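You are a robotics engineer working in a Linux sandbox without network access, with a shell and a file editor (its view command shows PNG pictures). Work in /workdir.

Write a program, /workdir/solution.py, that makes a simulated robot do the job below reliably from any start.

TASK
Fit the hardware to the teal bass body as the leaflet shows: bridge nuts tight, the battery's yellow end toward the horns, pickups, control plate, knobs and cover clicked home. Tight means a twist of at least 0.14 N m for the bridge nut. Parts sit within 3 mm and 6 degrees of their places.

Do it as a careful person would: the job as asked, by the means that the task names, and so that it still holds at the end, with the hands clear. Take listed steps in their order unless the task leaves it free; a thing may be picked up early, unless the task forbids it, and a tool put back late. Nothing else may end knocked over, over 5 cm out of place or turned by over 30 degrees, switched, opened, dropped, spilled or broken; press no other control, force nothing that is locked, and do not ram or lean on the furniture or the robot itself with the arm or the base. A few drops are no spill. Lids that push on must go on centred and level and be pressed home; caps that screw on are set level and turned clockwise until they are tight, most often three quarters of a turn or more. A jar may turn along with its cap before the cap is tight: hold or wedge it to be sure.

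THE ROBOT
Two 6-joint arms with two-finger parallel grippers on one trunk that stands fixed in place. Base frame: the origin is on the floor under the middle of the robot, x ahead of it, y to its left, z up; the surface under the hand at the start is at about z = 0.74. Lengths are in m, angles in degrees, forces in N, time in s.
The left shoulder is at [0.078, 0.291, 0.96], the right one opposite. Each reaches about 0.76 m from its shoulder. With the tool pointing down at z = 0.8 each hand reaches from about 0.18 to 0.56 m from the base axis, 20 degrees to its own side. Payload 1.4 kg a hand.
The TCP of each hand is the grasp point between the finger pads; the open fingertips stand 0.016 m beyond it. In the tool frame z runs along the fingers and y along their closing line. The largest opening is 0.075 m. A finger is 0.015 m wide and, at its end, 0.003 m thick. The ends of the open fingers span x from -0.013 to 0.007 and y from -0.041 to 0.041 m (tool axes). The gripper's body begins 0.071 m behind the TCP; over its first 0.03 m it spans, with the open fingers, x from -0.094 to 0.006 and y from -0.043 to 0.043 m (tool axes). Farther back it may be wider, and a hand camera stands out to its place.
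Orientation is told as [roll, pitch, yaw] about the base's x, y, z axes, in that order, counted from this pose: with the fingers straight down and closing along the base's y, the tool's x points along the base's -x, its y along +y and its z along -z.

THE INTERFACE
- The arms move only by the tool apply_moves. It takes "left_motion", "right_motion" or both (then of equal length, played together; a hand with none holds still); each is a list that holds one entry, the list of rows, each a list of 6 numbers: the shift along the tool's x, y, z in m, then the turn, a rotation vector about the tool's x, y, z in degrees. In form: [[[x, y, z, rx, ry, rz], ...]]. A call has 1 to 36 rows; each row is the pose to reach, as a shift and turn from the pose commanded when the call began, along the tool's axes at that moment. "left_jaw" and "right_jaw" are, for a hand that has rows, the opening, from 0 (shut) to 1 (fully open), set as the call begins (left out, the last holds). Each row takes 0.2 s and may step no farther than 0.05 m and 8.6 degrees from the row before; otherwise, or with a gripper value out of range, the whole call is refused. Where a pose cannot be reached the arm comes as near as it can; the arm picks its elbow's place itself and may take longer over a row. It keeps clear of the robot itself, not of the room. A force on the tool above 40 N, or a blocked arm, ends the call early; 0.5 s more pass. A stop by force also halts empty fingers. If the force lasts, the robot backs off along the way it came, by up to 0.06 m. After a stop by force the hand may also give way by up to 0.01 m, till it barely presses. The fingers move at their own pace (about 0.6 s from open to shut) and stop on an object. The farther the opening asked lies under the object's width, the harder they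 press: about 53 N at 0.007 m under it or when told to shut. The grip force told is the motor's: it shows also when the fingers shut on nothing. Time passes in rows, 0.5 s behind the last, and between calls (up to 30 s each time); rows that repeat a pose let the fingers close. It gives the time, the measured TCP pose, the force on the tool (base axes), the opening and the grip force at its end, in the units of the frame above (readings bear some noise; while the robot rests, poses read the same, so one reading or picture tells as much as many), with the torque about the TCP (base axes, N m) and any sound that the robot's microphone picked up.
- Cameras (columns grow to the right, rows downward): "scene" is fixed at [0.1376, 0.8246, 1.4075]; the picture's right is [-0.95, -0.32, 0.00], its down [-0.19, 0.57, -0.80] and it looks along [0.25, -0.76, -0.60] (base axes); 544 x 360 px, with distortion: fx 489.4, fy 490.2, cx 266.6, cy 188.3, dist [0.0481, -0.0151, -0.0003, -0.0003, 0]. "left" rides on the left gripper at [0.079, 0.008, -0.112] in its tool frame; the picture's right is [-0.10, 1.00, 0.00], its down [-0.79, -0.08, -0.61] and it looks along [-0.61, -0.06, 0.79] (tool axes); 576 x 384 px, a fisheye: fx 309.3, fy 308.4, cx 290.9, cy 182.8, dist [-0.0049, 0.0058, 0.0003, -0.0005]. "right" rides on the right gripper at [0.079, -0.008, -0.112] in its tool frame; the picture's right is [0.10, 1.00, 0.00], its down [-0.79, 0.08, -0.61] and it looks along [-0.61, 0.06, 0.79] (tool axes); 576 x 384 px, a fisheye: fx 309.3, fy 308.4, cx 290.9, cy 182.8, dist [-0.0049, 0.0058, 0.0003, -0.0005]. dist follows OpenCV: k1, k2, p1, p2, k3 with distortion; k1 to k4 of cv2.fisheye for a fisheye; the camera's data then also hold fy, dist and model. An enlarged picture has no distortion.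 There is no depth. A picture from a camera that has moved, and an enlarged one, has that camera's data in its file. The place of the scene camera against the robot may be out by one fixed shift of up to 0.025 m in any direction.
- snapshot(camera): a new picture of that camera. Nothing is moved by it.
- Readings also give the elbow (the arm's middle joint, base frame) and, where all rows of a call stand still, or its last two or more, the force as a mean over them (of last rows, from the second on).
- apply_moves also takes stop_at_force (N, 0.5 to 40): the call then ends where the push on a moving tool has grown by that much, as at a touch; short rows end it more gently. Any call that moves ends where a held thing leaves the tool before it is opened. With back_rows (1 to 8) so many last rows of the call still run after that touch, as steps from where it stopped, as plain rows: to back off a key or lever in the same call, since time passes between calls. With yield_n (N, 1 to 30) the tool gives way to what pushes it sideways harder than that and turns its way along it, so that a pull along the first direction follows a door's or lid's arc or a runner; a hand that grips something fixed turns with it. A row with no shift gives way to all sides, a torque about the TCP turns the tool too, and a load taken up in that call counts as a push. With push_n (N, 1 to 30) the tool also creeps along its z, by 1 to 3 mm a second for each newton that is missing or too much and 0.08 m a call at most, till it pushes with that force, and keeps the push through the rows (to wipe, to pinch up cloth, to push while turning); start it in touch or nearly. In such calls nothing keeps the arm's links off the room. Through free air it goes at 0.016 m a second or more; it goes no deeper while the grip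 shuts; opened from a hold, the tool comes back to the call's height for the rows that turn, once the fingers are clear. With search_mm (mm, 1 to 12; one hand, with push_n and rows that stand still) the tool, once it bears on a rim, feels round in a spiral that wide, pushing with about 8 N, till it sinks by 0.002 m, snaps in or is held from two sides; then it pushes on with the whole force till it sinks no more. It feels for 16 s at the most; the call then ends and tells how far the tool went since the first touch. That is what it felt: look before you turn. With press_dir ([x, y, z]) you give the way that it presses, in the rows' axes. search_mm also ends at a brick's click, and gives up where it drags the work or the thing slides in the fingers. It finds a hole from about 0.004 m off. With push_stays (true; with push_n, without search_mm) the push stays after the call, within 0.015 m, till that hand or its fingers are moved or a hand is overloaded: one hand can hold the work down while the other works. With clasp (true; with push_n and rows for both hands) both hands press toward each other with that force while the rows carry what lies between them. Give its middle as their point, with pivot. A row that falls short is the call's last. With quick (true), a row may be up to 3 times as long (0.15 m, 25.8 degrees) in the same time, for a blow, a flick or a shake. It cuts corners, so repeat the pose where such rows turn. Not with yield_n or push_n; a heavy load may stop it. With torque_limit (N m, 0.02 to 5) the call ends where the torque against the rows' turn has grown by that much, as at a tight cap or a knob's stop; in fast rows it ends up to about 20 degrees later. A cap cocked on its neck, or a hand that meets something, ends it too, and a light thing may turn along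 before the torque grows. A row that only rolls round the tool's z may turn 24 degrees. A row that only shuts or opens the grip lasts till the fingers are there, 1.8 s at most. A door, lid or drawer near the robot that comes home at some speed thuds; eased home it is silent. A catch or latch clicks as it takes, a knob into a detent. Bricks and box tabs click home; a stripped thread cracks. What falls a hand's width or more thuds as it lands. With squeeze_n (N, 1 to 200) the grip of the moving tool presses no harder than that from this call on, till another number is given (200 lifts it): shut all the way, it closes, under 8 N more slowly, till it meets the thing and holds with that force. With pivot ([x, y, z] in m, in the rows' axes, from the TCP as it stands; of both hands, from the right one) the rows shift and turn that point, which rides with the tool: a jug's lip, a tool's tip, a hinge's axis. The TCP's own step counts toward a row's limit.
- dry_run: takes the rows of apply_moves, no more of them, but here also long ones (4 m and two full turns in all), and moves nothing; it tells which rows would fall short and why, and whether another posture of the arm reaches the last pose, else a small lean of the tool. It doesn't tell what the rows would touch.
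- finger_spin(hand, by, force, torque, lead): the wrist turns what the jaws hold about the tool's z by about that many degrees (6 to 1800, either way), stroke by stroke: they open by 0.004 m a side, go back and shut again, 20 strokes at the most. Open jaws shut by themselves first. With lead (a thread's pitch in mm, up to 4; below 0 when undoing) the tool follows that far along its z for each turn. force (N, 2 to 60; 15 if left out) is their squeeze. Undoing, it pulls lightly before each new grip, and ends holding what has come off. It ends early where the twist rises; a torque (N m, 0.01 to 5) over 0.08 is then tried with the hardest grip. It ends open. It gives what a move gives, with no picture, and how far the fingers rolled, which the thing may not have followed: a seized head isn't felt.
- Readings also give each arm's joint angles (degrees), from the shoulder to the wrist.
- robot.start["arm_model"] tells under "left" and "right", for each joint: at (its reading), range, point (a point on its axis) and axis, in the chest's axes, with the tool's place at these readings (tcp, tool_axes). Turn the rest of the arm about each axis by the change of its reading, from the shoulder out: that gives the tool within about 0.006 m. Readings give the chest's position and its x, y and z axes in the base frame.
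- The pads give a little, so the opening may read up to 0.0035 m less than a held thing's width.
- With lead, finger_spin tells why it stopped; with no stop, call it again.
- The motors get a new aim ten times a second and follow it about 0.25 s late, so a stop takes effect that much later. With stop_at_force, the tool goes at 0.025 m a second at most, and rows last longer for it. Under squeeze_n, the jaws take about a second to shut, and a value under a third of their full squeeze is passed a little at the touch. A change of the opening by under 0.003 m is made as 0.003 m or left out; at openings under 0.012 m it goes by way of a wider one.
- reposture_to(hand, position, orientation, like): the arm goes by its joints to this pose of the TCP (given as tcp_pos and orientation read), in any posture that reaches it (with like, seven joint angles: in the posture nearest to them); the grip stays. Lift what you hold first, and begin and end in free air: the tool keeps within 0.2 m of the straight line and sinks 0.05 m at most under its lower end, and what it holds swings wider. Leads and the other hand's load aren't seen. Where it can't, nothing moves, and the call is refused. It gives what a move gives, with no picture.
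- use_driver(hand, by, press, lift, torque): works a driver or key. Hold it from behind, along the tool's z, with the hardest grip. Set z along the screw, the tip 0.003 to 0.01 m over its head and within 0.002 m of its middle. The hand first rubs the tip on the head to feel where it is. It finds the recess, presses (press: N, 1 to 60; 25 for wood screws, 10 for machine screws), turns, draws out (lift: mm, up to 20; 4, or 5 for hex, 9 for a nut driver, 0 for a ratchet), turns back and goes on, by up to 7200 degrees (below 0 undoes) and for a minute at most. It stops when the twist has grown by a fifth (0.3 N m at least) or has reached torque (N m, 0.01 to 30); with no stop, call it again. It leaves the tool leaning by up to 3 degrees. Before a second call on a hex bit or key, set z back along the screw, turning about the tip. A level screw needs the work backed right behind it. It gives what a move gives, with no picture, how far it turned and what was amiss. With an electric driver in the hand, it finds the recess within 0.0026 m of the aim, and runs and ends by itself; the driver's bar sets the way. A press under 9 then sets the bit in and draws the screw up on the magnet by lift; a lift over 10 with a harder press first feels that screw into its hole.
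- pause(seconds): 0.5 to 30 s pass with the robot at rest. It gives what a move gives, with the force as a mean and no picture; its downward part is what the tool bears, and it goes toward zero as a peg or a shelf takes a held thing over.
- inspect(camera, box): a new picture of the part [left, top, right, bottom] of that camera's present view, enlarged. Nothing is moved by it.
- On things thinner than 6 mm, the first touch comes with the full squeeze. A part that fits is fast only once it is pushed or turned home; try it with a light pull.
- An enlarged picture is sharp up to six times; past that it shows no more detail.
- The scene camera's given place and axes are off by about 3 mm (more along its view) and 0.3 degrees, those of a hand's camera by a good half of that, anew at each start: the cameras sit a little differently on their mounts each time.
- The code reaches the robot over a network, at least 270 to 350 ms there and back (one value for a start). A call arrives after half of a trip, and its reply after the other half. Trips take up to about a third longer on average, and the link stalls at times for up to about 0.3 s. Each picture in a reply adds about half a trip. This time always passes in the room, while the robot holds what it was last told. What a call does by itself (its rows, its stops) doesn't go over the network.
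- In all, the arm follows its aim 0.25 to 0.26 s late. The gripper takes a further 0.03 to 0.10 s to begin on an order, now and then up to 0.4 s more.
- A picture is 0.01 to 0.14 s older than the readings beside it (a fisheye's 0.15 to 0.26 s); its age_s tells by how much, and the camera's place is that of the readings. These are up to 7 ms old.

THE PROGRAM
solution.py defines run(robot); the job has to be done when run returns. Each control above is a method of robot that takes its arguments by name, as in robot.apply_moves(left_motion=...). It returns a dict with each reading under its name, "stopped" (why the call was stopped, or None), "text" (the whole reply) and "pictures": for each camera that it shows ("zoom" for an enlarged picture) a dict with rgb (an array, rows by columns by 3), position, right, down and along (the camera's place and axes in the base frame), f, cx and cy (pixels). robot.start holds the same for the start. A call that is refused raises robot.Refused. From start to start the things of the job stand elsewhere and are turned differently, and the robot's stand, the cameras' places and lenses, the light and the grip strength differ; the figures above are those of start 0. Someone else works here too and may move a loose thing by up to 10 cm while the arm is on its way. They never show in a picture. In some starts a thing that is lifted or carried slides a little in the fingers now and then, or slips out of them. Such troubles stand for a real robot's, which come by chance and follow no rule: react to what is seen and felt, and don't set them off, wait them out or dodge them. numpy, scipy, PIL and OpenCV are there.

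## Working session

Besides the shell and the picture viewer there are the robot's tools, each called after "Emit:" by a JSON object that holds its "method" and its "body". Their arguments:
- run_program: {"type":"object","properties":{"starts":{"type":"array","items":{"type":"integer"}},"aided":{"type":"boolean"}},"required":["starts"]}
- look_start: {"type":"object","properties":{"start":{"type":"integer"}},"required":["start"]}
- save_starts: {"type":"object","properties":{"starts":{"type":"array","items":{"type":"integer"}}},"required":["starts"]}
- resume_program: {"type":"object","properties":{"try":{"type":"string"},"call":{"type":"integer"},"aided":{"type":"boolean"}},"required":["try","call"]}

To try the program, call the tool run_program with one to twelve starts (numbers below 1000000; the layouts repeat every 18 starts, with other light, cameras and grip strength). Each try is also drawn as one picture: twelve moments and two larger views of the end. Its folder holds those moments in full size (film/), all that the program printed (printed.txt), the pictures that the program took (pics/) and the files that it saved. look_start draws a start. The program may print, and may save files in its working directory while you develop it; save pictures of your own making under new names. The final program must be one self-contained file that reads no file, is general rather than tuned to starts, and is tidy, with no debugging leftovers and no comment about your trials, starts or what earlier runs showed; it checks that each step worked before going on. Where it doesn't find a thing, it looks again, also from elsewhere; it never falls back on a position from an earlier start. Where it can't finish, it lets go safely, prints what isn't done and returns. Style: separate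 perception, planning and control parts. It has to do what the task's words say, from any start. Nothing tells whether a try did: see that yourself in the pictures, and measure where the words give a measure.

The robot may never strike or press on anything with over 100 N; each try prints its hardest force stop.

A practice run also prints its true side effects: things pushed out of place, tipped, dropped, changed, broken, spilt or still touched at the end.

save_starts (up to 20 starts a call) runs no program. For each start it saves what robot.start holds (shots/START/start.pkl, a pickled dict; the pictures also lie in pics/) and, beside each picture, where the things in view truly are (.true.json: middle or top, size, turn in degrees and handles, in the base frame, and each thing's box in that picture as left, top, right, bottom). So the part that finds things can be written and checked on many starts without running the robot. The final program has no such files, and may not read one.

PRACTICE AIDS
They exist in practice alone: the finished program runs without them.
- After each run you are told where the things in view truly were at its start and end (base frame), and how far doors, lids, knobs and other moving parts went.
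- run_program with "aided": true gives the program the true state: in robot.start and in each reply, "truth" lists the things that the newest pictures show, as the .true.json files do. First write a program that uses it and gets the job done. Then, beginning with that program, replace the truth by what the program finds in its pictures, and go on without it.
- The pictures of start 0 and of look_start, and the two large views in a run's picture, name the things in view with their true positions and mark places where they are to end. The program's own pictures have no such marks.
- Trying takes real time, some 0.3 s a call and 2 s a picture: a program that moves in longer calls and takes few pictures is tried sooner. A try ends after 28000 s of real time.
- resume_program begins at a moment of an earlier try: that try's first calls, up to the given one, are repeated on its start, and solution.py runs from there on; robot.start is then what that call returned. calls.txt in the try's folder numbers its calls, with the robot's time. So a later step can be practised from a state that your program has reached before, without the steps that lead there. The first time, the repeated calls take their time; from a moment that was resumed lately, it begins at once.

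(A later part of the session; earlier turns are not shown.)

```bash
cd /workdir && cat src/76_bench.py src/70_control.py
```

```text
# ======================================================================================
# Control: looking over the workplace
# ======================================================================================

PARKED = np.array([-50.0, -10, 115, 75, 90, 0])


class Bench:
    """What is known of the workplace, and the moves that find it out."""

    def __init__(self, robot):
        self.link = Link(robot)
        self.arms = {hand: Arm(self.link, hand) for hand in HANDS}
        self.rng = np.random.default_rng(0)
        self.body = self.mat = self.bare = None
        self.brink = 0.0
        self.loose, self.fitted, self.last_seen, self.shunned = [], [], {}, []
        self.clutter = Terrain.flat(0).heights

    def settle(self, body, mat):
        """Take over the places of the body and the mat; the fitted parts ride with the body."""
        body = level(body, BODY_TOP)
        for part in self.fitted:
            part.pose = body @ inverse(self.body) @ part.pose
        self.body, self.mat = body, level(mat, MAT_TOP)
        self.bare = Terrain.around(self.mat, self.body, self.brink)

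    def terrain(self, without=(), doubted=0.0):
        """All that is known but these parts, the clutter taken as lower by so much."""
        ground = Terrain(np.maximum(self.bare.heights, self.clutter - doubted), self.shunned)
        return ground.plus([(part.kind.shape, part.pose) for part in self.loose + self.fitted
                            if part not in without])

    def room_for(self, part, doubted):
        """The terrain in which a part is handled; fingers on a saddle pass close by the next."""
        alike = [other for other in self.fitted if other.kind is part.kind is SADDLE]
        return self.terrain([part] + alike, doubted).plus(
            [(SADDLE_CORE, other.pose) for other in alike if other is not part])

    def missing(self, kind, support=0.0):
        return len(kind.seats) - sum(part.kind is kind and part.support > support
                                     for part in self.loose + self.fitted)

    def seated(self, kind, number):
        return next((part for part in self.fitted if part.kind is kind and part.number == number),
                    None)

    def over_seat(self, part):
        """Whether a part is just above the seat that it is meant for."""
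        if part.number is None or self.seated(part.kind, part.number):
            return False
        miss = (part.pose - self.body @ part.kind.seat(part.number))[:3, 3]
        return np.linalg.norm(miss[:2]) < 0.008 and miss[2] < part.kind.entry * MM + 0.02

    def seat(self, part):
        """Note that a part is in its seat."""
        part.pose = self.body @ part.kind.seat(part.number)
        self.fitted.append(part)

    def lose(self, part):
        """Note that a part is no longer where it was thought to be."""
        for parts in (self.loose, self.fitted):
            if part in parts:
                parts.remove(part)
        self.last_seen[part.kind] = part.centre

    def loosen(self, part):
        """Note that a part lies loose about where it was thought to be."""
        self.lose(part)
        self.loose.append(Part(part.kind, part.pose, part.support))

    def use(self, hand, margin=0.012):
        """That arm, with the other one out of its way."""
        for other in self.arms.values():
            if other.hand != hand and np.abs(other.angles - PARKED).max() > 12:
                other.go(self.terrain(), PARKED, margin=margin)
        return self.arms[hand]

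    def set_up(self):
        body = level(self.find_body(), BODY_TOP)
        self.settle(body, guess_mat(body))
        self.calibrate()

    def find_body(self):
        """A first place for the body: from where the hands are, or else by looking around."""
        for arm in self.arms.values():
            fit = sight_body([arm.snapshot()], None, 0, 0)
            if fit:
                return fit.pose
        self.bare = Terrain.flat(TABLE_TOP + 0.12).plus([(PLATFORM, np.eye(4))])
        for hand, reach, inward in product(HANDS, (0.25, 0.33), (45, 10)):
            arm = self.use(hand)
            out = turn(Z, -arm.kinematics.side * inward)
            tool = shift(arm.kinematics.base + 0.03 * Z) @ out @ shift(reach, 0, 0) @ DOWN
            arm.go(self.bare, arm.kinematics.solve(tool), OPEN)
            fit = sight_body([arm.snapshot()], None, 0, 0)
            if fit:
                return fit.pose
        raise Trouble("the bass body is not to be seen")

    def find_body_again(self):
        """Look whether the body still lies where it did."""
        view = self.look_at(self.body[:3, 3], 0.3, distances=(0.27, 0.34)).snapshot()
        fit = sight_body([view], self.body, 6, 2)
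        if fit and gap(fit.pose, self.body)[0] > 0.004:
            self.settle(fit.pose, self.mat)

    def measure_mount(self, arm):
        views = []
        for opening in (0.025, OPEN):
            arm.set_jaw(opening, 4)
            view = arm.enlarge(apply(arm.tool, [(0, y, 0) for y in (-0.04, 0.04)]))
            view.pose, view.blockers = view.local, []
            views.append((view, arm.opening))
        arm.set_mount(fit_mount(views) @ arm.mount)

    def sight_from_afar(self, arm, postures):
        """Look at the body from a posture that is unlike the earlier ones."""
        margin = 0.03 if len(postures) > 1 else 0.05
        targets = apply(self.body, BODY.point[::20])
        q, shown, _ = sight_options(self.bare, arm.kinematics, arm.lens, targets, (0.2, 0.34),
                                    margin, self.rng)
        if not len(q):
            raise Trouble("the body is out of the arm's sight")
        unlike = np.min([np.linalg.norm((q - p) * [0.3, 1, 1, 1, 1, 0.5], axis=1)
                         for p in postures], 0) if postures else 100 - 30 * travel(arm.angles, q)
        arm.go(self.bare, q[np.argmax(unlike * np.minimum(shown.mean(1), 0.75) ** 3)], OPEN, margin)
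        if not postures:
            self.measure_mount(arm)
        postures.append(arm.angles)
        view = arm.snapshot()
        return view, sight_body([view], self.body, *((15, 4) if len(postures) < 3 else (4, 1)))

    def calibrate(self, looks=7):
        """Measure both arms' errors against the body, and find the mat."""
        kinematics = {hand: arm.kinematics for hand, arm in self.arms.items()}
        sightings, views = [], []
        for hand in HANDS:
            arm, postures = self.use(hand, 0.04), []
            for _ in range(looks):
                view, fit = self.sight_from_afar(arm, postures)
                if fit:
                    tool = arm.tool
                    sightings.append(Sighting(hand, arm.joints,
                                              inverse(tool) @ fit.pose, fit.information))
                    views.append((view, inverse(fit.pose) @ view.pose))
                    body, misses = calibrate(kinematics, sightings, self.body)
                    self.settle(body, guess_mat(body))
        for view, against_body in views:
            view.pose = self.body @ against_body
        views = [view for view, _ in views]
        for hand, arm in self.arms.items():
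            own = [view for view in views if view.hand == hand]
            arm.white = mat_colour(own, self.body)
            for view in own:
                view.balance(arm.white)
        mat = fit_mat(views, self.body).pose
        self.brink = find_brink(views, mat, self.body)
        self.settle(self.body, mat)

    def floor(self, top=MAT_TOP):
        """Points up to that level where a part can lie within an arm's reach."""
        places = np.stack(np.mgrid[-0.23:0.36:0.02, -0.52:0.521:0.02, 0:1], -1).reshape(-1, 3)
        points = apply(self.mat, places)
        points[:, 2] = self.bare.height(points) + 0.008
        reach = [np.linalg.norm((points - arm.kinematics.base)[:, :2], axis=1)
                 for arm in self.arms.values()]
        return points[(self.bare.height(points, 0.006) < top + 0.003) & (np.min(reach, 0) < 0.68)
                      & (points[:, 0] > self.brink)]

    def survey(self, points):
        """Views that show these points from near and from above, as far as that can be."""
        terrain, unseen = self.terrain(doubted=1), np.ones(len(points), bool)
        high = Terrain(np.maximum(terrain.heights, BODY_TOP))
        for hand in sorted(HANDS, key=lambda hand: -travel(self.arms[hand].angles, PARKED)):
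            side = self.arms[hand].kinematics.side
            for _ in range(8):
                todo = np.flatnonzero(unseen & (side * points[:, 1] > -0.03))
                if len(todo) < 3:
                    break
                arm = self.arms[hand]
                q, shown, ray = sight_options(terrain, arm.kinematics, arm.lens, points[todo],
                                              (0.22, 0.32), 0.05, self.rng)
                shown &= (np.linalg.norm(ray, axis=2) < 0.4) & (angle(ray, Z) < 50)
                if not len(q) or shown.sum(1).max() < 3:
                    break
                best = np.argmax(shown.sum(1) * (1 - 0.1 * travel(arm.angles, q)))
                self.use(hand).go(high, q[best], OPEN, 0.004)
                unseen[todo[shown[best]]] = False
                yield arm.snapshot()

    def look_at(self, point, size, earlier=(), axis=Z, distances=(0.19, 0.25)):
        """Bring a camera near a point: away from the earlier views, and facing along the axis."""
        terrain = self.terrain(doubted=0.015)
        high = Terrain(np.maximum(terrain.heights, BODY_TOP))
        targets = point + np.array(list(product((0, -1, 1), (0, -1, 1), [0]))) * size / 3
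        targets[:, 2] = np.clip(terrain.height(targets), point[2] + 0.004, point[2] + 0.05)

        def remoteness(arm):
            parked = np.abs(arm.angles - PARKED).max() < 12
            return np.linalg.norm((point - arm.kinematics.base)[:2]) + 0.08 * parked

        for (margin, count, least), arm in product(((0.035, 2500, 6), (0.02, 25000, 1)),
                                                   sorted(self.arms.values(), key=remoteness)):
            q, shown, ray = sight_options(terrain, arm.kinematics, arm.lens, targets, distances,
                                          margin, self.rng, count)
            if (shown[:, 0] & (shown.mean(1) > 0.3 + least / 15)).sum() >= least:
                ray = unit(ray[:, 0])
                unlike = np.min([angle(ray, view.eye - point) for view in earlier]
                                + [np.full(len(q), 50)], 0)
                worth = (8 * shown.mean(1) + 2 * shown[:, 0] - 0.3 * travel(arm.angles, q)
                         - np.abs(angle(ray, Z) - 28) / 30 + unlike / 25
                         + 2 * np.minimum(np.abs(ray @ axis), 0.5))
                self.use(arm.hand).go(high, q[worth.argmax()], OPEN, 0.004)
                return arm
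        raise Trouble("no camera can look there")

    def grounds(self, view, points):
        """The view spread over the levels on which these points lie."""
        high = points[:, 2] > BODY_TOP
        return ([Ground(view, self.mat, self.body, self.brink)] if not high.all() else []) + (
            [BodyTop(view, self.body)] if high.any() else [])

    def find_parts(self, points, kinds=LEAFLET_ORDER, support=0.5):
        """Look over these points, and then closely at each patch that may be a missing part."""
        blobs = [blob for view in self.survey(points) for ground in self.grounds(view, points)
                 for blob in ground.blobs(self.loose + self.fitted)]

        def order(blob):
            outside = -within_mat(apply(inverse(self.mat), blob.point)) - blob.length / 2
            return np.ceil(max(outside, 0) / 0.02), blob.point[1] > 0, blob.cut, -blob.length

        seen = []
        for blob in sorted(blobs, key=order):
            known = any(part.covers(blob.point[None], 0.011) for part in self.loose)
            again = any(np.linalg.norm(blob.point - other.point) < 0.012
                        and blob.length < 1.5 * other.length for other in seen)
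            wanted = any(kind in kinds and self.missing(kind, support) > 0 for kind in blob.kinds())
            near = np.linalg.norm(points - blob.point, axis=1).min() < 0.05 + blob.length / 2
            if wanted and near and not (known and blob.length < 0.14 or again):
                seen.append(blob)
                with suppress(Trouble):
                    self.examine(blob)

    def seek(self, kind):
        """A loose part of this kind; a missing one is sought near its last place, then all over."""
        floor = self.floor(BODY_TOP)
        away = np.linalg.norm((floor - self.last_seen.get(kind, np.inf))[:, :2], axis=1)
        for points in (floor[away < 0.13], floor, None):
            parts = [part for part in self.loose if part.kind is kind]
            if parts:
                return min(parts, key=lambda part: (not part.studied, angle(part.pose[:3, 2], Z)))
            if points is not None and len(points):
                self.find_parts(points, [kind], 0.0)
        raise Trouble(f"a {kind.name} is not to be found")

    def examine(self, blob):
        """Note the parts that an enlarged picture shows where this patch was."""
        half = max(blob.length / 2, 0.025) + 0.03
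        view = self.look_at(blob.point, blob.length).enlarge(blob.point[None], half)
        (ground,), tried, found = self.grounds(view, blob.point[None]), [], []
        while True:
            terrain = self.terrain(doubted=1)
            patches = [patch for patch in ground.blobs(self.loose + self.fitted)
                       if np.linalg.norm(patch.point - blob.point) < half - 0.015]
            for patch in patches:
                for kind in patch.kinds():
                    if not any(kind is other and np.linalg.norm(patch.point - point) < 0.006
                               for other, point in tried):
                        tried.append((kind, patch.point))
                        found.append(recognise(kind, [view], patch.point, patch.span(kind),
                                               terrain))
            found = [finding for finding in found if finding.credible and not any(
                part.covers(finding.core, 0.0) for part in self.loose + self.fitted)]
            if not found:
                return
            best = max(found, key=lambda finding: finding.evidence)
            found.remove(best)
            astray = max(-within_mat(apply(inverse(self.mat), best.pose[:3, 3])) - 0.03, 0)
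            self.loose.append(Part(best.kind, grounded(best.kind, best.pose),
                                   max(best.support - 2 * astray, 0.1)))
            if self.missing(best.kind) < 0:
                self.loose.remove(min((part for part in self.loose if part.kind is best.kind),
                                      key=lambda part: part.support))

    def study(self, part):
        """Look at a part from several sides; note how it lies and what stands around it."""
        kind, zooms, wides, terrain = part.kind, [], [], self.terrain([part], 1)
        while len(zooms) < 4:
            arm = self.look_at(part.centre, kind.size, zooms, part.pose[:3, 2])
            zooms.append(arm.enlarge(part.centre[None], 0.6 * kind.size + 0.019))
            wides.append(arm.snapshot())
            if len(zooms) > 1:
                found = recognise(kind, zooms[-3:], part.centre, max(0.01, kind.size / 4), terrain)
                plain = (gap(flattened(kind, found.pose), np.eye(4))[1] < 4
                         and within_mat(apply(inverse(self.mat), part.hull)).min() > 0.02)
                if found.sureness > 0.5 and (len(zooms) > 2 or found.credible and plain):
                    break
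        if not found.credible:
            self.lose(part)
            raise Trouble(f"the {kind.name} is not where it was")
        part.pose, part.studied = grounded(kind, found.pose), True
        for view, pose in zip(wides[-3:], found.poses):
            view.pose = shift(part.centre - apply(pose, kind.middle)) @ view.pose
        self.map_clutter(part.centre, wides[-3:])

    def map_clutter(self, centre, views, half=0.11):
        grid = Terrain.GRID
        window = tuple(slice(*ends) for ends in zip(grid.index(centre - half),
                                                    grid.index(centre + half)))
        places = grid.points(0)[window]
        grounds = [Ground(view, self.mat, self.body, self.brink) for view in views]
        heights = carve(grounds, self.loose, places)
        shaded = self.bare.height(places, 0.03) > MAT_TOP + 0.02
        self.clutter[window] = np.where(shaded, 0, heights)


# ======================================================================================
# Control: one arm with its hand and camera
# ======================================================================================

class Link:
    """The robot, its latest readings and the snaps that it has heard."""

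    def __init__(self, robot):
        self.robot, self.readings, self.snaps = robot, robot.start, 0

    def call(self, control, **arguments):
        try:
            reply = getattr(self.robot, control)(**arguments)
        except self.robot.Refused as refusal:
            raise Trouble(f"{control} was refused: {refusal}") from None
        if "left_tcp_pos" in reply:
            self.readings = reply
        self.snaps += any(line.startswith("heard") and ("snap" in line or "click" in line)
                          for line in reply["text"].splitlines())
        return reply


class Arm:
    """Moves are given as true poses or angles. The soft joints trail their command by a lead."""

    PLAY = np.array([0.18, 0.42, 0.12, 0.2, 0.28, 0.18])

    def __init__(self, link, hand):
        self.link, self.hand = link, hand
        self.kinematics = Kinematics(link.robot.start, hand)
        self.mount, self.white = np.eye(4), np.ones(3)
        self.lead = np.zeros(6)
        self.load = self.lens = None
        self.first = link.robot.start["pictures"][hand]
        self.set_mount(np.eye(4))

    def reading(self, name):
        return np.array(self.link.readings[f"{self.hand}_{name}"], float)

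    @property
    def read(self):
        pose = shift(self.reading("tcp_pos"))
        pose[:3, :3] = Rotation.from_euler("xyz", self.reading("orientation"), True).as_matrix()
        return pose @ DOWN

    @property
    def joints(self):
        q, told = self.kinematics.ideal.solve(self.read), np.delete(self.reading("joint angles"), 2)
        return q if np.abs(q - told).max() < 1 else told

    @property
    def angles(self):
        q = self.joints
        return q + self.kinematics.error(q)

    @property
    def tool(self):
        return self.kinematics.forward(self.angles)

    @property
    def opening(self):
        return float(self.reading("width"))

    def set_mount(self, mount):
        """Take over how the camera truly sits, against the place that is told for it."""
        start, self.link.readings = self.link.readings, self.link.robot.start
        self.mount = mount
        self.lens = self.view(self.first)
        self.lens.pose = self.lens.local
        self.link.readings = start

    def view(self, picture):
        view = View(picture)
        view.hand, view.read, view.white = self.hand, self.read, self.white
        view.local = self.mount @ inverse(view.read) @ view.pose
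        view.pose = self.tool @ view.local
        view.blockers = [(shape, inverse(view.local) @ pose)
                         for shape, pose in hand_solids(self.opening)]
        return view

    def snapshot(self):
        return self.view(self.link.call("snapshot", camera=self.hand)["pictures"][self.hand])

    def enlarge(self, points, border=0.0):
        """An enlarged picture of these points and so much around them."""
        tool = self.tool
        local = apply(inverse(tool), points)
        pixels = self.lens.project(local)
        low, high, size = pixels.min(0), pixels.max(0), self.lens.size
        half = 0.55 * (high - low).max() + border * self.lens.scale(local.mean(0))
        half = int(np.clip(half, size[0] / 12, size[1] / 2 - 2))
        x, y = np.clip((low + high) / 2, half, size - half - 1).astype(int).tolist()
        reply = self.link.call("inspect", camera=self.hand,
                               box=[x - half, y - half, x + half, y + half])
        return self.view(reply["pictures"]["zoom"])

    def send(self, rows, rehearse=False, **options):
        motion = {f"{self.hand}_motion": [np.round(rows, 6).tolist()]}
        if rehearse and "fall short" in self.link.call("dry_run", **motion)["text"]:
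            raise Trouble(f"the {self.hand} arm would fall short")
        return self.link.call("apply_moves", **motion, **options)

    def set_jaw(self, opening, rows=2, squeeze=200):
        jaw = {f"{self.hand}_jaw": float(np.clip(opening / OPEN, 0, 1))}
        self.send(np.zeros((rows, 6)), squeeze_n=squeeze, **jaw)

    def commands(self, way):
        """Joint commands for a sequence of true angles, each leading by the joints' friction."""
        reads = np.vstack([self.joints, self.kinematics.reading(np.asarray(way))])
        if not np.isfinite(reads).all():
            raise Trouble("a pose is out of reach")
        leads = [np.clip(self.lead, -self.PLAY, self.PLAY)]
        for step in np.diff(reads, axis=0):
            edge = np.sign(step) * self.PLAY
            leads.append(edge + (leads[-1] - edge) * np.exp(-np.abs(step) / 0.2))
        return np.vstack([reads[0] + self.lead, (reads + leads)[1:]])

    def follow(self, way, stride=0.04, sweep=7.5, settle=2, bearing=False, **options):
        """Pass through a close sequence of true angles, in rows of at most that size.

        Unless the tool is bearing on something, what it falls short is put down to the arm's sag,
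        and a stop is trouble.
        """
        commands, forward = self.commands(way), self.kinematics.ideal.forward
        poses = forward(commands)
        cost = [max(d / stride, a / sweep, 1e-9) for d, a in map(gap, poses, poses[1:])]
        run = np.r_[0, np.cumsum(cost)]
        marks = np.linspace(0, run[-1], 1 + int(np.ceil(run[-1])))[1:]
        origin, poses = poses[0], list(forward(np.stack(
            [np.interp(marks, run, column) for column in commands.T], -1)))
        while True:
            count = next((k for k, pose in enumerate(poses)
                          if k >= 36 - settle or gap(origin, pose)[1] > 150), len(poses))
            rows = [twist(inverse(origin) @ pose) for pose in poses[:count]]
            origin, poses = poses[count - 1], poses[count:]
            reply = self.send(rows + rows[-1:] * (0 if poses else settle), **options)
            if reply["stopped"] or not poses:
                break
        self.lead = (commands[-1] - self.joints) * (not reply["stopped"])
        if not bearing or "out of reach" in reply["text"]:
            self.lead = np.clip(self.lead, -self.PLAY, self.PLAY)
        if reply["stopped"] and not bearing:
            raise Trouble(f"the {self.hand} arm was stopped: {reply['stopped']}")
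        return reply

    def glide(self, *targets, stride=0.015, **options):
        """Move the tool straight from one of these poses to the next."""
        poses = []
        for start, target in zip((self.tool,) + targets, targets):
            move = twist(inverse(start) @ target)
            count = 2 + int(max(np.linalg.norm(move[:3]) / 0.01, np.linalg.norm(move[3:]) / 3))
            poses += [start @ untwist(share * move) for share in np.linspace(0, 1, count)[1:]]
        return self.follow(self.kinematics.solve(np.array(poses)), stride, **options)

    def settle_at(self, target, within=0.0007, tries=5):
        """Correct the pose until the readings tell that the tool is there."""
        for count in range(tries):
            tool = self.tool
            miss = (target - tool)[:3, 3] * [1, 1, 0.5]
            if np.linalg.norm(miss) < within and gap(tool, target)[1] < 0.8:
                break
            share = 1.0 if count == 0 else 0.8
            self.glide(tool @ untwist(share * twist(inverse(tool) @ target)))

    def bear_down(self, tool, point, force):
        """Keep this pose and press straight down at a point, by leading each soft joint."""
        return self.follow(self.kinematics.pressing(tool[None], point[None], force), 0.008, 2.5, 3,
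                           bearing=True, rehearse=force > 5)

    def relax(self):
        """Stop pressing, and stay where the tool is."""
        self.glide(self.tool, stride=0.012, bearing=True)

    def rise(self, height):
        self.glide(hovering(self.tool, height))

    def is_clear(self, terrain, margin):
        return arm_fits(terrain, self.kinematics, self.angles[None], self.opening, margin,
                        self.load, -9)[0]

    def descend(self, tool):
        """Come straight down to a pose, step by step, as long as nothing holds the hand up."""
        height = max((self.tool - tool)[2, 3], MM)
        for left in np.linspace(height, 0, 2 + int(height / 0.028))[1:]:
            self.glide(hovering(tool, left), stride=0.006, bearing=True)
            if gap(self.tool, hovering(tool, left))[0] > 0.007:
                raise Trouble(f"the {self.hand} hand is held up on its way down")
        if gap(self.tool, tool)[0] > 0.0015:
            self.glide(tool, stride=0.006, bearing=True)

    def back_off(self, terrain, margin=0.015):
        """Draw the hand up until it is so far from the terrain."""
        for _ in range(4):
            if self.is_clear(terrain, margin):
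                break
            tools = np.array([hovering(self.tool, 0.025), self.tool @ shift(0, 0, -0.025),
                              shift(0.018, 0, 0.018) @ self.tool])
            q = self.kinematics.solve(tools)
            worth = (np.minimum(self.kinematics.slack(q), 2.5)
                     + allowed(self.kinematics, np.nan_to_num(q), self.opening))
            with suppress(Trouble):
                self.glide(tools[worth.argmax()])

    def go(self, terrain, goal, opening=None, margin=0.012):
        """Travel to these true angles, clear of the terrain."""
        if not np.isfinite(goal).all():
            raise Trouble("a pose is out of reach")
        self.back_off(terrain, 0.006)
        if opening is not None and abs(opening - self.opening) > 0.003:
            self.set_jaw(opening)
        for room in (margin, margin / 3):
            way = plan_route(terrain, self.kinematics, self.angles, goal, self.opening, self.load,
                             room)
            if way:
                self.follow(np.vstack([between(a, b) for a, b in zip(way, way[1:])]))
                return
        raise Trouble(f"no clear way for the {self.hand} arm")
```

```bash
cd /workdir && cat src/64_grasps.py
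```

```text
# ======================================================================================
# Planning: grasps, and the way of a part to its seat
# ======================================================================================

PAD = MM * np.array([(x, 0, z) for z in np.arange(14, -11, -1.3)
                     for x in np.arange(6.5, -6.9 - 0.715 * (15 - z), -1.3)])
HOVER, WIDE, NARROW, RELEASE = 0.035, 0.011, 0.006, 0.005
OUT_OF_BOUNDS = 20


@dataclass
class Grasps:
    """Poses of the tool in a part's frame, the widths that they hold and how poorly."""
    tool: np.ndarray
    width: np.ndarray
    cost: np.ndarray


@cache
def grasps_of(kind):
    rows = []
    for line, width, points in kind.grips:
        asides = (0, -4, 4) if kind.size < 0.04 else (0,)
        for side, point, bite, aside in product((1, -1), points, (0.5, 3.5, 7, 12), asides):
            start = np.roll(line, 1)
            tools = (frame(np.cross(side * line, start), side * line, start, np.array(point) * MM)
                     @ turn(Y, np.arange(0, 360, 7.5)) @ shift(aside * MM, 0, bite * MM - TIP))
            touch = kind.shape.depth(finger_points(tools, PAD, (width - 1.4) * MM)) > 0
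            touch = touch.reshape(len(tools), 2, -1)
            count = touch.sum(2)
            middle = touch @ PAD / np.maximum(count, 1)[..., None]
            spread = np.sqrt((touch * ((PAD - middle[:, :, None]) ** 2).sum(-1)).sum(2)
                             / np.maximum(count, 1)).min(1)
            weight = apply(inverse(tools), kind.middle[None])[:, 0]
            lever = np.linalg.norm((weight - middle.mean(1))[:, ::2], axis=1)
            hand = np.concatenate([apply(tools, HAND_BLOCK)] + [
                finger_points(tools, np.vstack([FINGER_END, FINGER_ROOT]), (width + more) * MM)
                for more in (1, 9)], 1)
            clear = kind.shape.depth(hand).max(1) < -0.3 * MM
            depth = TIP - np.where(touch, PAD[:, 2], TIP).min(2).max(1)
            cost = ((2.5 * MM + 0.08 * lever) / np.maximum(spread, 1e-5)
                    + 4 * MM / np.maximum(depth, 1e-5))
            for k in np.flatnonzero(clear & (count.min(1) >= 8) & (cost < 3.5)):
                rows.append((tools[k], width * MM, cost[k]))
    return Grasps(*(np.array(column) for column in zip(*rows)))


def upward(tools):
    """The direction along which the fingers can come and go without sweeping sideways.

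    It is the steepest one, but for a slant that leads out from under the platform's edge.
    """
    slant = np.clip(0.7 - np.abs(tools[..., 0, 3:] - PLATFORM_FRONT) / 0.05, 0, 0.4)
    line, way = tools[..., :3, 1], Z + slant * X
    return unit(way - line * (line * way).sum(-1, keepdims=True))


def hovering(tools, height=HOVER):
    return shift(upward(tools) * height) @ tools


def lean_costs(tools):
    lean = angle(tools[..., :3, 2], -Z)
    return (lean / 55) ** 2 + np.maximum(lean - 60, 0) / 8


def stance_costs(terrain, arm, tools, opening):
    """How awkward it is to come down to each pose; infinite if it can't be done.

    Without an arm, only the hand is judged.
    """
    shape, opening = tools.shape[:-2], np.broadcast_to(opening, tools.shape[:-2]).ravel()
    tools = tools.reshape(-1, 4, 4)
    costs = lean_costs(tools) + 3 * np.abs(tools[:, 2, 1])
    fits = (np.abs(tools[:, 2, 1]) < 0.55) & (tools[:, 2, 2] < 0.1)
    for height, margin in ((0, 0), (HOVER, 0.004)):
        poses, keep = hovering(tools[fits], height), np.flatnonzero(fits)
        if arm is None:
            fits[keep] = hand_fits(terrain, poses, opening[keep], margin)
        else:
            q = arm.solve(poses)
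            costs[keep] += 2 / np.maximum(arm.slack(q), 1)
            fits[keep] = arm_fits(terrain, arm, q, opening[keep], margin) & (arm.slack(q) > 3)
    costs[fits] += 0.8 * ~hand_fits(terrain, tools[fits], opening[fits], 0.002)
    likeness = sum((np.linalg.norm((tools - pose)[:, :3, 3], axis=1) < 0.03)
                   * np.exp(-2 * ((tools - pose)[:, :3, :3] ** 2).sum((1, 2)))
                   for pose in terrain.shunned)
    return np.where(fits, costs + 3 * np.minimum(likeness, 3), np.inf).reshape(shape)


def approach(terrain, arm, tool, opening, load=None, least=HOVER):
    """The angles at the lowest pose over this one to which the hand can safely travel."""
    q = arm.solve(np.array([hovering(tool, least + more) for more in np.arange(0, 0.05, 0.008)]))
    fits = [arm_fits(terrain, arm, q, opening, margin, load) for margin in (0.008, 0.004)]
    return q[np.argmax(np.sum(fits, 0))]


def cheapest(costs, tools):
    """The least cost along the first axis, and the tool's pose that goes with it."""
    best, index = costs.argmin(0), np.arange(costs.shape[1])
    return costs[best, index], tools[best, index]


def best_stances(terrain, arm, kind, pose, spare):
    """For each grasp of a part in this pose or a twin of it, the least cost and the tool's pose."""
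    grasps = grasps_of(kind)
    tools = pose @ kind.twins[:, None] @ grasps.tool
    return cheapest(stance_costs(terrain, arm, tools, grasps.width + spare), tools)


class Rest:
    """A part lying on one of its faces on open ground at the origin, and each grasp's costs there.

    It can be set down somewhat tipped about the closing line, as long as it falls onto that face.
    """

    def __init__(self, kind, up):
        grasps, hull = grasps_of(kind), kind.shape.hull - kind.middle
        self.pose = lay_down(kind, swing(up, Z), np.zeros(3))
        ground = Terrain.flat(0)
        self.take_cost, self.take = best_stances(ground, None, kind, self.pose, WIDE)

        def heights(attitudes):
            return -(attitudes[..., 2, :3] @ hull.T).min(-1)

        tips = np.arange(1, 46.0)
        rising = np.diff(heights(turn(np.array([X, -X, Y, -Y])[:, None], tips) @ self.pose)) > 0
        self.unsteadiness = 0.0 if kind.round else 12 / (1 + np.cumprod(rising, 1).sum(1).min())
        tools = self.pose @ kind.twins[:, None] @ grasps.tool
        poses = self.pose @ kind.twins[(10 * np.abs(tools[..., 2, 1]) + tools[..., 2, 2]).argmin(0)]
        lines, costs, tools = (poses @ grasps.tool)[:, :3, 1], [], []
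        for tip in (0, -4, 4, -8, 8, -15, 15):
            far, farther = (heights(turn(lines, share * tip) @ poses) for share in (2, 2.2))
            tipped = spin(turn(lines, tip) @ poses)
            tools.append(shift(0, 0, heights(tipped)) @ tipped @ shift(-kind.middle) @ grasps.tool)
            cost = stance_costs(ground, None, tools[-1], grasps.width + WIDE) + abs(tip) / 10
            costs.append(np.where(farther >= far, cost + self.unsteadiness, np.inf))
        self.put_cost, self.put = cheapest(np.array(costs), np.array(tools))


@cache
def rests_of(kind):
    return [Rest(kind, up) for up in kind.faces]


def resting_places(terrain, kind, pose, count=4):
    """Frames in which the part, posed so, lies well supported and clear of everything.

    For each heading there are some on either side of the mat and some on the body, spread out,
    with much room about them and in easy reach.
    """
    skin = apply(pose, np.vstack([kind.shape.hull, kind.shape.skin]))
    feet = skin[skin[:, 2] < 0.001] * 1.1 + 0.003 * unit(skin[skin[:, 2] < 0.001])
    places = []
    for height, sides in ((MAT_TOP, (1, -1)), (BODY_TOP, (0,))):
        room = terrain.level_room(height)[::6, ::6]
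        spots, room = Terrain.GRID.points(height)[::6, ::6][room > 0.016], room[room > 0.016]
        worth = np.minimum(room, 0.06) - 0.15 * np.hypot(spots[:, 0] - 0.38, 0.4 * spots[:, 1])
        for tries in shift(spots) @ turns(24)[:, None]:
            fits = (terrain.height(apply(tries, skin[::3]), 0.01) < height + 0.001).all(1)
            fits[fits] = (terrain.height(apply(tries[fits], feet)) > height - 0.001).all(1)
            for side in sides:
                left = fits & (side * spots[:, 1] >= 0)
                for _ in range(count):
                    if left.any():
                        best = np.flatnonzero(left)[worth[left].argmax()]
                        left &= np.linalg.norm(spots - spots[best], axis=1) > 0.06
                        places.append(tries[best])
    return np.array(places).reshape(-1, 4, 4)


@dataclass
class Carry:
    """Take a part with the tool at one pose and bring it to another, where it then lies so.

    The risk is that of the taking. A rough carry only pinches the part, whatever its faces.
    """
    cost: float
    risk: float
    hand: str
    grasp: np.ndarray
    width: float
    opening: float
    pick: np.ndarray
    place: np.ndarray
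    rest: np.ndarray = None
    rough: bool = False


def flattened(kind, pose):
    """The rotation that would put a part onto the face that it is nearest to lying on."""
    ups = (pose @ kind.twins)[:, :3, :3] @ np.transpose(kind.faces)
    return swing(max(np.swapaxes(ups, 1, 2).reshape(-1, 3), key=lambda up: up[2]), Z)


def pick_stances(terrain, arm, part):
    """For each grasp of a part as it lies: the least cost, the tool's pose and the opening."""
    grasps = grasps_of(part.kind)
    openings = np.minimum(grasps.width + [[WIDE], [NARROW]], OPEN)
    costs, tools = map(np.array, zip(*(
        best_stances(terrain, arm, part.kind, part.pose, opening - grasps.width)
        for opening in openings)))
    costs = costs + grasps.cost + [[0], [1]]
    return *cheapest(costs, tools), cheapest(costs, openings)[1]


def seat_stances(terrain, arm, kind, seat):
    """For each grasp, the cost of putting the part into its seat, and the tool's pose when home."""
    raised = shift(0, 0, kind.let_go * MM)
    costs, tools = best_stances(terrain, arm, kind, raised @ seat, RELEASE)
    tools, fits = inverse(raised) @ tools, np.isfinite(costs)
    costs[fits] += 0.4 * ~hand_fits(terrain, tools[fits], grasps_of(kind).width[fits] + RELEASE)
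    if kind.clicks:
        points = np.tile(apply(seat, kind.middle), (fits.sum(), 1))
        costs[fits] += 0.4 * ~can_press(arm, tools[fits], points)
    slant = angle(apply(tools, CAMERA_STALK[:1])[:, 0] - seat[:3, 3], Z)
    costs += (np.maximum(slant - 42, 0) / 12) ** 2 + (grasps_of(kind).width > 0.055)
    return 1.5 * costs, tools


def plan_carry(terrain, arms, part, seat, extra=3.0, choice=24):
    """The first carry on the part's best way to its seat; each further one costs so much extra.

    Where no grasp serves both ends, the part is set down in between, to be taken anew.
    """
    kind, grasps, hands = part.kind, grasps_of(part.kind), list(arms)
    seat_cost, seat_tool = map(np.array, zip(*(seat_stances(terrain, arms[hand], kind, seat)
                                               for hand in hands)))
    pick_cost, pick_tool, opening = map(np.array, zip(*(
        pick_stances(terrain, arms[hand], part) for hand in hands)))

    def carry(cost, h, g, place, rest=None):
        return Carry(cost, pick_cost[h, g], hands[h], grasps.tool[g], grasps.width[g],
                     opening[h, g], pick_tool[h, g], place, rest)

    def shortlist(costs):
        order = np.argsort(costs, axis=1)[:, :choice]
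        return [(h, row[np.isfinite(costs[h, row])]) for h, row in enumerate(order)]

    if not np.isfinite(pick_cost.min() + seat_cost.min()):
        return None
    h, g = np.unravel_index((pick_cost + seat_cost).argmin(), pick_cost.shape)
    best = carry((pick_cost + seat_cost)[h, g], h, g, seat_tool[h, g])
    if best.cost <= pick_cost.min() + seat_cost.min() + extra + 1:
        return best

    rests, onward = rests_of(kind), seat_cost
    for _ in range(3):
        for rest in rests:
            remaining = (rest.take_cost + grasps.cost + onward).min() + extra
            onward = np.minimum(onward, rest.put_cost + remaining + 2)
    for rest in rests:
        places = resting_places(terrain, kind, rest.pose)
        second = np.full(len(places), np.inf)
        for h, gs in shortlist(rest.take_cost + grasps.cost + onward):
            costs = stance_costs(terrain, arms[hands[h]], places[:, None] @ rest.take[gs],
                                 grasps.width[gs] + WIDE) + grasps.cost[gs] + onward[h, gs]
            second = np.minimum(second, costs.min(1, initial=np.inf) + extra)
        unmoved = (np.linalg.norm((places[:, :3, 3] - part.centre)[:, :2], axis=1) / 0.08
                   + kind.turn_between(places @ rest.pose, part.pose) / 60)
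        second += 3 * np.exp(-unmoved ** 2)
        places, second = places[np.isfinite(second)], second[np.isfinite(second)]
        for h, gs in shortlist(pick_cost + rest.put_cost):
            tools = places[:, None] @ rest.put[gs]
            costs = (stance_costs(terrain, arms[hands[h]], tools, grasps.width[gs] + WIDE)
                     + pick_cost[h, gs] + rest.put_cost[gs] - lean_costs(rest.put[gs])
                     + second[:, None])
            if costs.size and costs.min() < best.cost:
                n, k = np.unravel_index(costs.argmin(), costs.shape)
                best = carry(costs[n, k], h, gs[k], tools[n, k], places[n] @ rest.pose)
    return best if np.isfinite(best.cost) else None


def pinch_contacts(part, tools):
    """For pads that close on a part from each pose: the middle, the width and how poor the hold."""
    points = np.vstack([part.kind.shape.point, part.kind.shape.skin])
    local = (inverse(tools) @ part.pose).astype(np.float32)
    x, y, z = np.moveaxis(apply(local, points[::1 + len(points) // 500].astype(np.float32)), -1, 0)
    inside = np.minimum(np.minimum(0.015 - z, 0.007 - x), 0.81 * (x + 0.0176 - 0.715 * z))
    sides = [[np.where(inside > rim, side * y, -1).max(1) for side in (1, -1)]
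             for rim in (0, -0.0025, 0.0025)]
    width, loose, tight = np.sum(sides, 1)
    touches = [(inside > 0) & (side * y > far[:, None] - 0.0012)
               for side, far in zip((1, -1), sides[0])]
    one, other = (np.stack([(touch * x).sum(1), (touch * z).sum(1)], -1)
                  / np.maximum(touch.sum(1), 1)[:, None] for touch in touches)
    skew = np.linalg.norm(one - other, axis=1) / np.maximum(width, MM)
    weight = apply(local, part.kind.middle[None])[:, 0, ::2]
    cost = ((loose - tight) / 0.003 + (skew / 0.35) ** 2
            + np.linalg.norm((one + other) / 2 - weight, axis=1) / 0.008)
    return (sides[0][0] - sides[0][1]) / 2, width + MM, np.where(width > 0.008, cost, np.inf)


def lenient_costs(terrain, arm, tools, openings):
    """Stance costs that grow with how far a pose would have to go up and ahead to be feasible."""
    costs = np.full(len(tools), np.inf)
    for leeway in (0, 1.5, 3, 6, 12):
        left = np.isinf(costs)
        costs[left] = OUT_OF_BOUNDS * leeway + stance_costs(
            terrain, arm, shift(leeway * MM * (X + Z)) @ tools[left], openings[left])
    return costs


def pinches(terrain, hand, arm, part, rng):
    """Rough carries as far as the taking goes, found by trying at random; the best come first.

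    A try is a yaw, roll and pitch, a shift aside and inward, and the room at each finger (mm).
    """
    low, high = np.array([(-999, -35, -60, -8, -8, 3, 3), (999, 35, 60, 14, 12, 10, 10)])
    tries = rng.uniform(low, high, (40000, 7))
    tries[:, 1:3] *= rng.random((len(tries), 2)) ** 0.7
    around = terrain.plus([(part.kind.shape, part.pose)])
    for scatter in (1.0, 0.8, 0.6, 0.4, 0.0):
        yaw, roll, pitch, aside, bite = tries.T[:5]
        tools = (shift(part.centre) @ turn(Z, yaw) @ turn(X, roll) @ turn(Y, pitch) @ DOWN
                 @ shift(aside * MM, 0, bite * MM - TIP))
        keep = arm.slack(arm.solve(tools)) > 3
        tries, tools, room = tries[keep], tools[keep], tries[keep, 5:] * MM
        if not keep.any():
            return []
        middle, width, risks = map(np.concatenate, zip(*(
            pinch_contacts(part, batch) for batch in np.array_split(tools, 10))))
        tools, openings = tools @ shift(0, middle, 0), width + room.sum(1)
        picks = tools @ shift(0, (room[:, 0] - room[:, 1]) / 2, 0)
        risks = np.where((risks < 5) & (openings < OPEN), risks + 1 + 0.002 * (1 / room).sum(1),
                         np.inf)
        keep = np.isfinite(risks)
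        risks[keep] += lenient_costs(around, arm, picks[keep], openings[keep])
        best = [k for k in np.argsort(risks)[:40] if np.isfinite(risks[k])]
        if not best:
            return []
        tries = np.repeat(tries[best], 4000 // len(best), 0)
        tries = np.clip(tries + scatter * rng.normal(0, (8, 4, 5, 2, 1.5, 1.5, 1.5), tries.shape),
                        low, high)
    return [Carry(risks[k], risks[k], hand, inverse(part.pose) @ tools[k], width[k], openings[k],
                  picks[k], None, rough=True) for k in best[:10] if risks[k] < OUT_OF_BOUNDS]


def plan_pinch(terrain, arms, part, rng):
    """A rough carry that sets a part which lies awkwardly down in the open, as it lay."""
    kind = part.kind
    options = [carry for hand, arm in arms.items()
               for carry in pinches(terrain, hand, arm, part, rng)]
    lying = lay_down(kind, flattened(kind, part.pose) @ spin(part.pose), np.zeros(3))
    places = resting_places(terrain, kind, lying)
    foot = shift(*-part.centre[:2], -part.hull[:, 2].min()) @ part.pose
    for carry, drop in product(sorted(options, key=lambda carry: carry.risk), (0.001, 0.005, 0.01)):
        tools = places @ shift(0, 0, drop) @ foot @ carry.grasp
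        costs = stance_costs(terrain, arms[carry.hand], tools, min(carry.width + WIDE, OPEN))
        if np.isfinite(costs).any():
            return replace(carry, place=tools[costs.argmin()], rest=places[costs.argmin()] @ lying)
    return None


def fingertips_at(points):
    """Poses of the tool that set the closed fingers down on one of the points, and on which."""
    leans = (turns(24)[:, None] @ turn(Y, np.arange(-60, 46, 7.5)) @ DOWN).reshape(-1, 4, 4)
    corner = shift(0.007 * np.sign(leans[:, 2, 0].round(2)), 0, -TIP)
    tools = shift(points)[:, None] @ leans @ corner
    return tools.reshape(-1, 4, 4), np.repeat(points, len(leans), 0)


@dataclass
class Drag:
    """Press on a point of a part with the tool at this pose, and slide both by the move."""
    risk: float
    hand: str
    pick: np.ndarray
    point: np.ndarray
    move: np.ndarray
    opening: float = 0.024


def plan_drag(terrain, arms, part):
    """The best drag of a part over even ground to where it can be taken."""
    kind, best = part.kind, None
    tops = part.centre + 0.004 * np.array([0 * X, X, -X, Y, -Y])
    tops[:, 2] = terrain.plus([(kind.shape, part.pose)]).height(tops)
    tools, tops = fingertips_at(tops)
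    stances = {hand: stance_costs(terrain, arm, shift(0, 0, MM) @ tools, Drag.opening)
               + np.linalg.norm((tops - part.centre)[:, :2], axis=1) / 0.004
               for hand, arm in arms.items()}
    skin, floor = apply(part.pose, kind.shape.skin), part.hull[:, 2].min()
    sunk = np.maximum(terrain.height(skin) - skin[:, 2], 0)
    for direction in turns(16)[:, :3, 0]:
        for length in np.arange(0.005, 0.121, 0.005):
            move = length * direction
            ring = part.centre + move + layers(circle(0.012, sides=8), 0)
            if ((terrain.height(skin + move) - skin[:, 2] > sunk.max() + 0.002).any()
                    or (terrain.height(ring) < floor - 0.003).any()):
                break
            if round(length / 0.005) not in (3, 6, 10, 16, 24):
                continue
            moved = Part(kind, lay_down(kind, flattened(kind, part.pose) @ spin(part.pose),
                                        np.r_[(part.centre + move)[:2], floor]))
            after = min(pick_stances(terrain, arm, moved)[0].min() for arm in arms.values())
            for hand, costs in stances.items():
                keep = np.flatnonzero(np.isfinite(costs) & np.isfinite(after))
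                ways = shift(np.outer((0.33, 0.67, 1), move) + MM * Z)[:, None] @ tools[keep]
                risks = np.maximum(stance_costs(terrain, arms[hand], ways, 0.0).max(0), costs[keep])
                risks += after + 3 + length / 0.1
                if len(keep) and risks.min() < (best.risk if best else np.inf):
                    k = keep[risks.argmin()]
                    best = Drag(risks.min(), hand, tools[k], tops[k], move)
    return best
```

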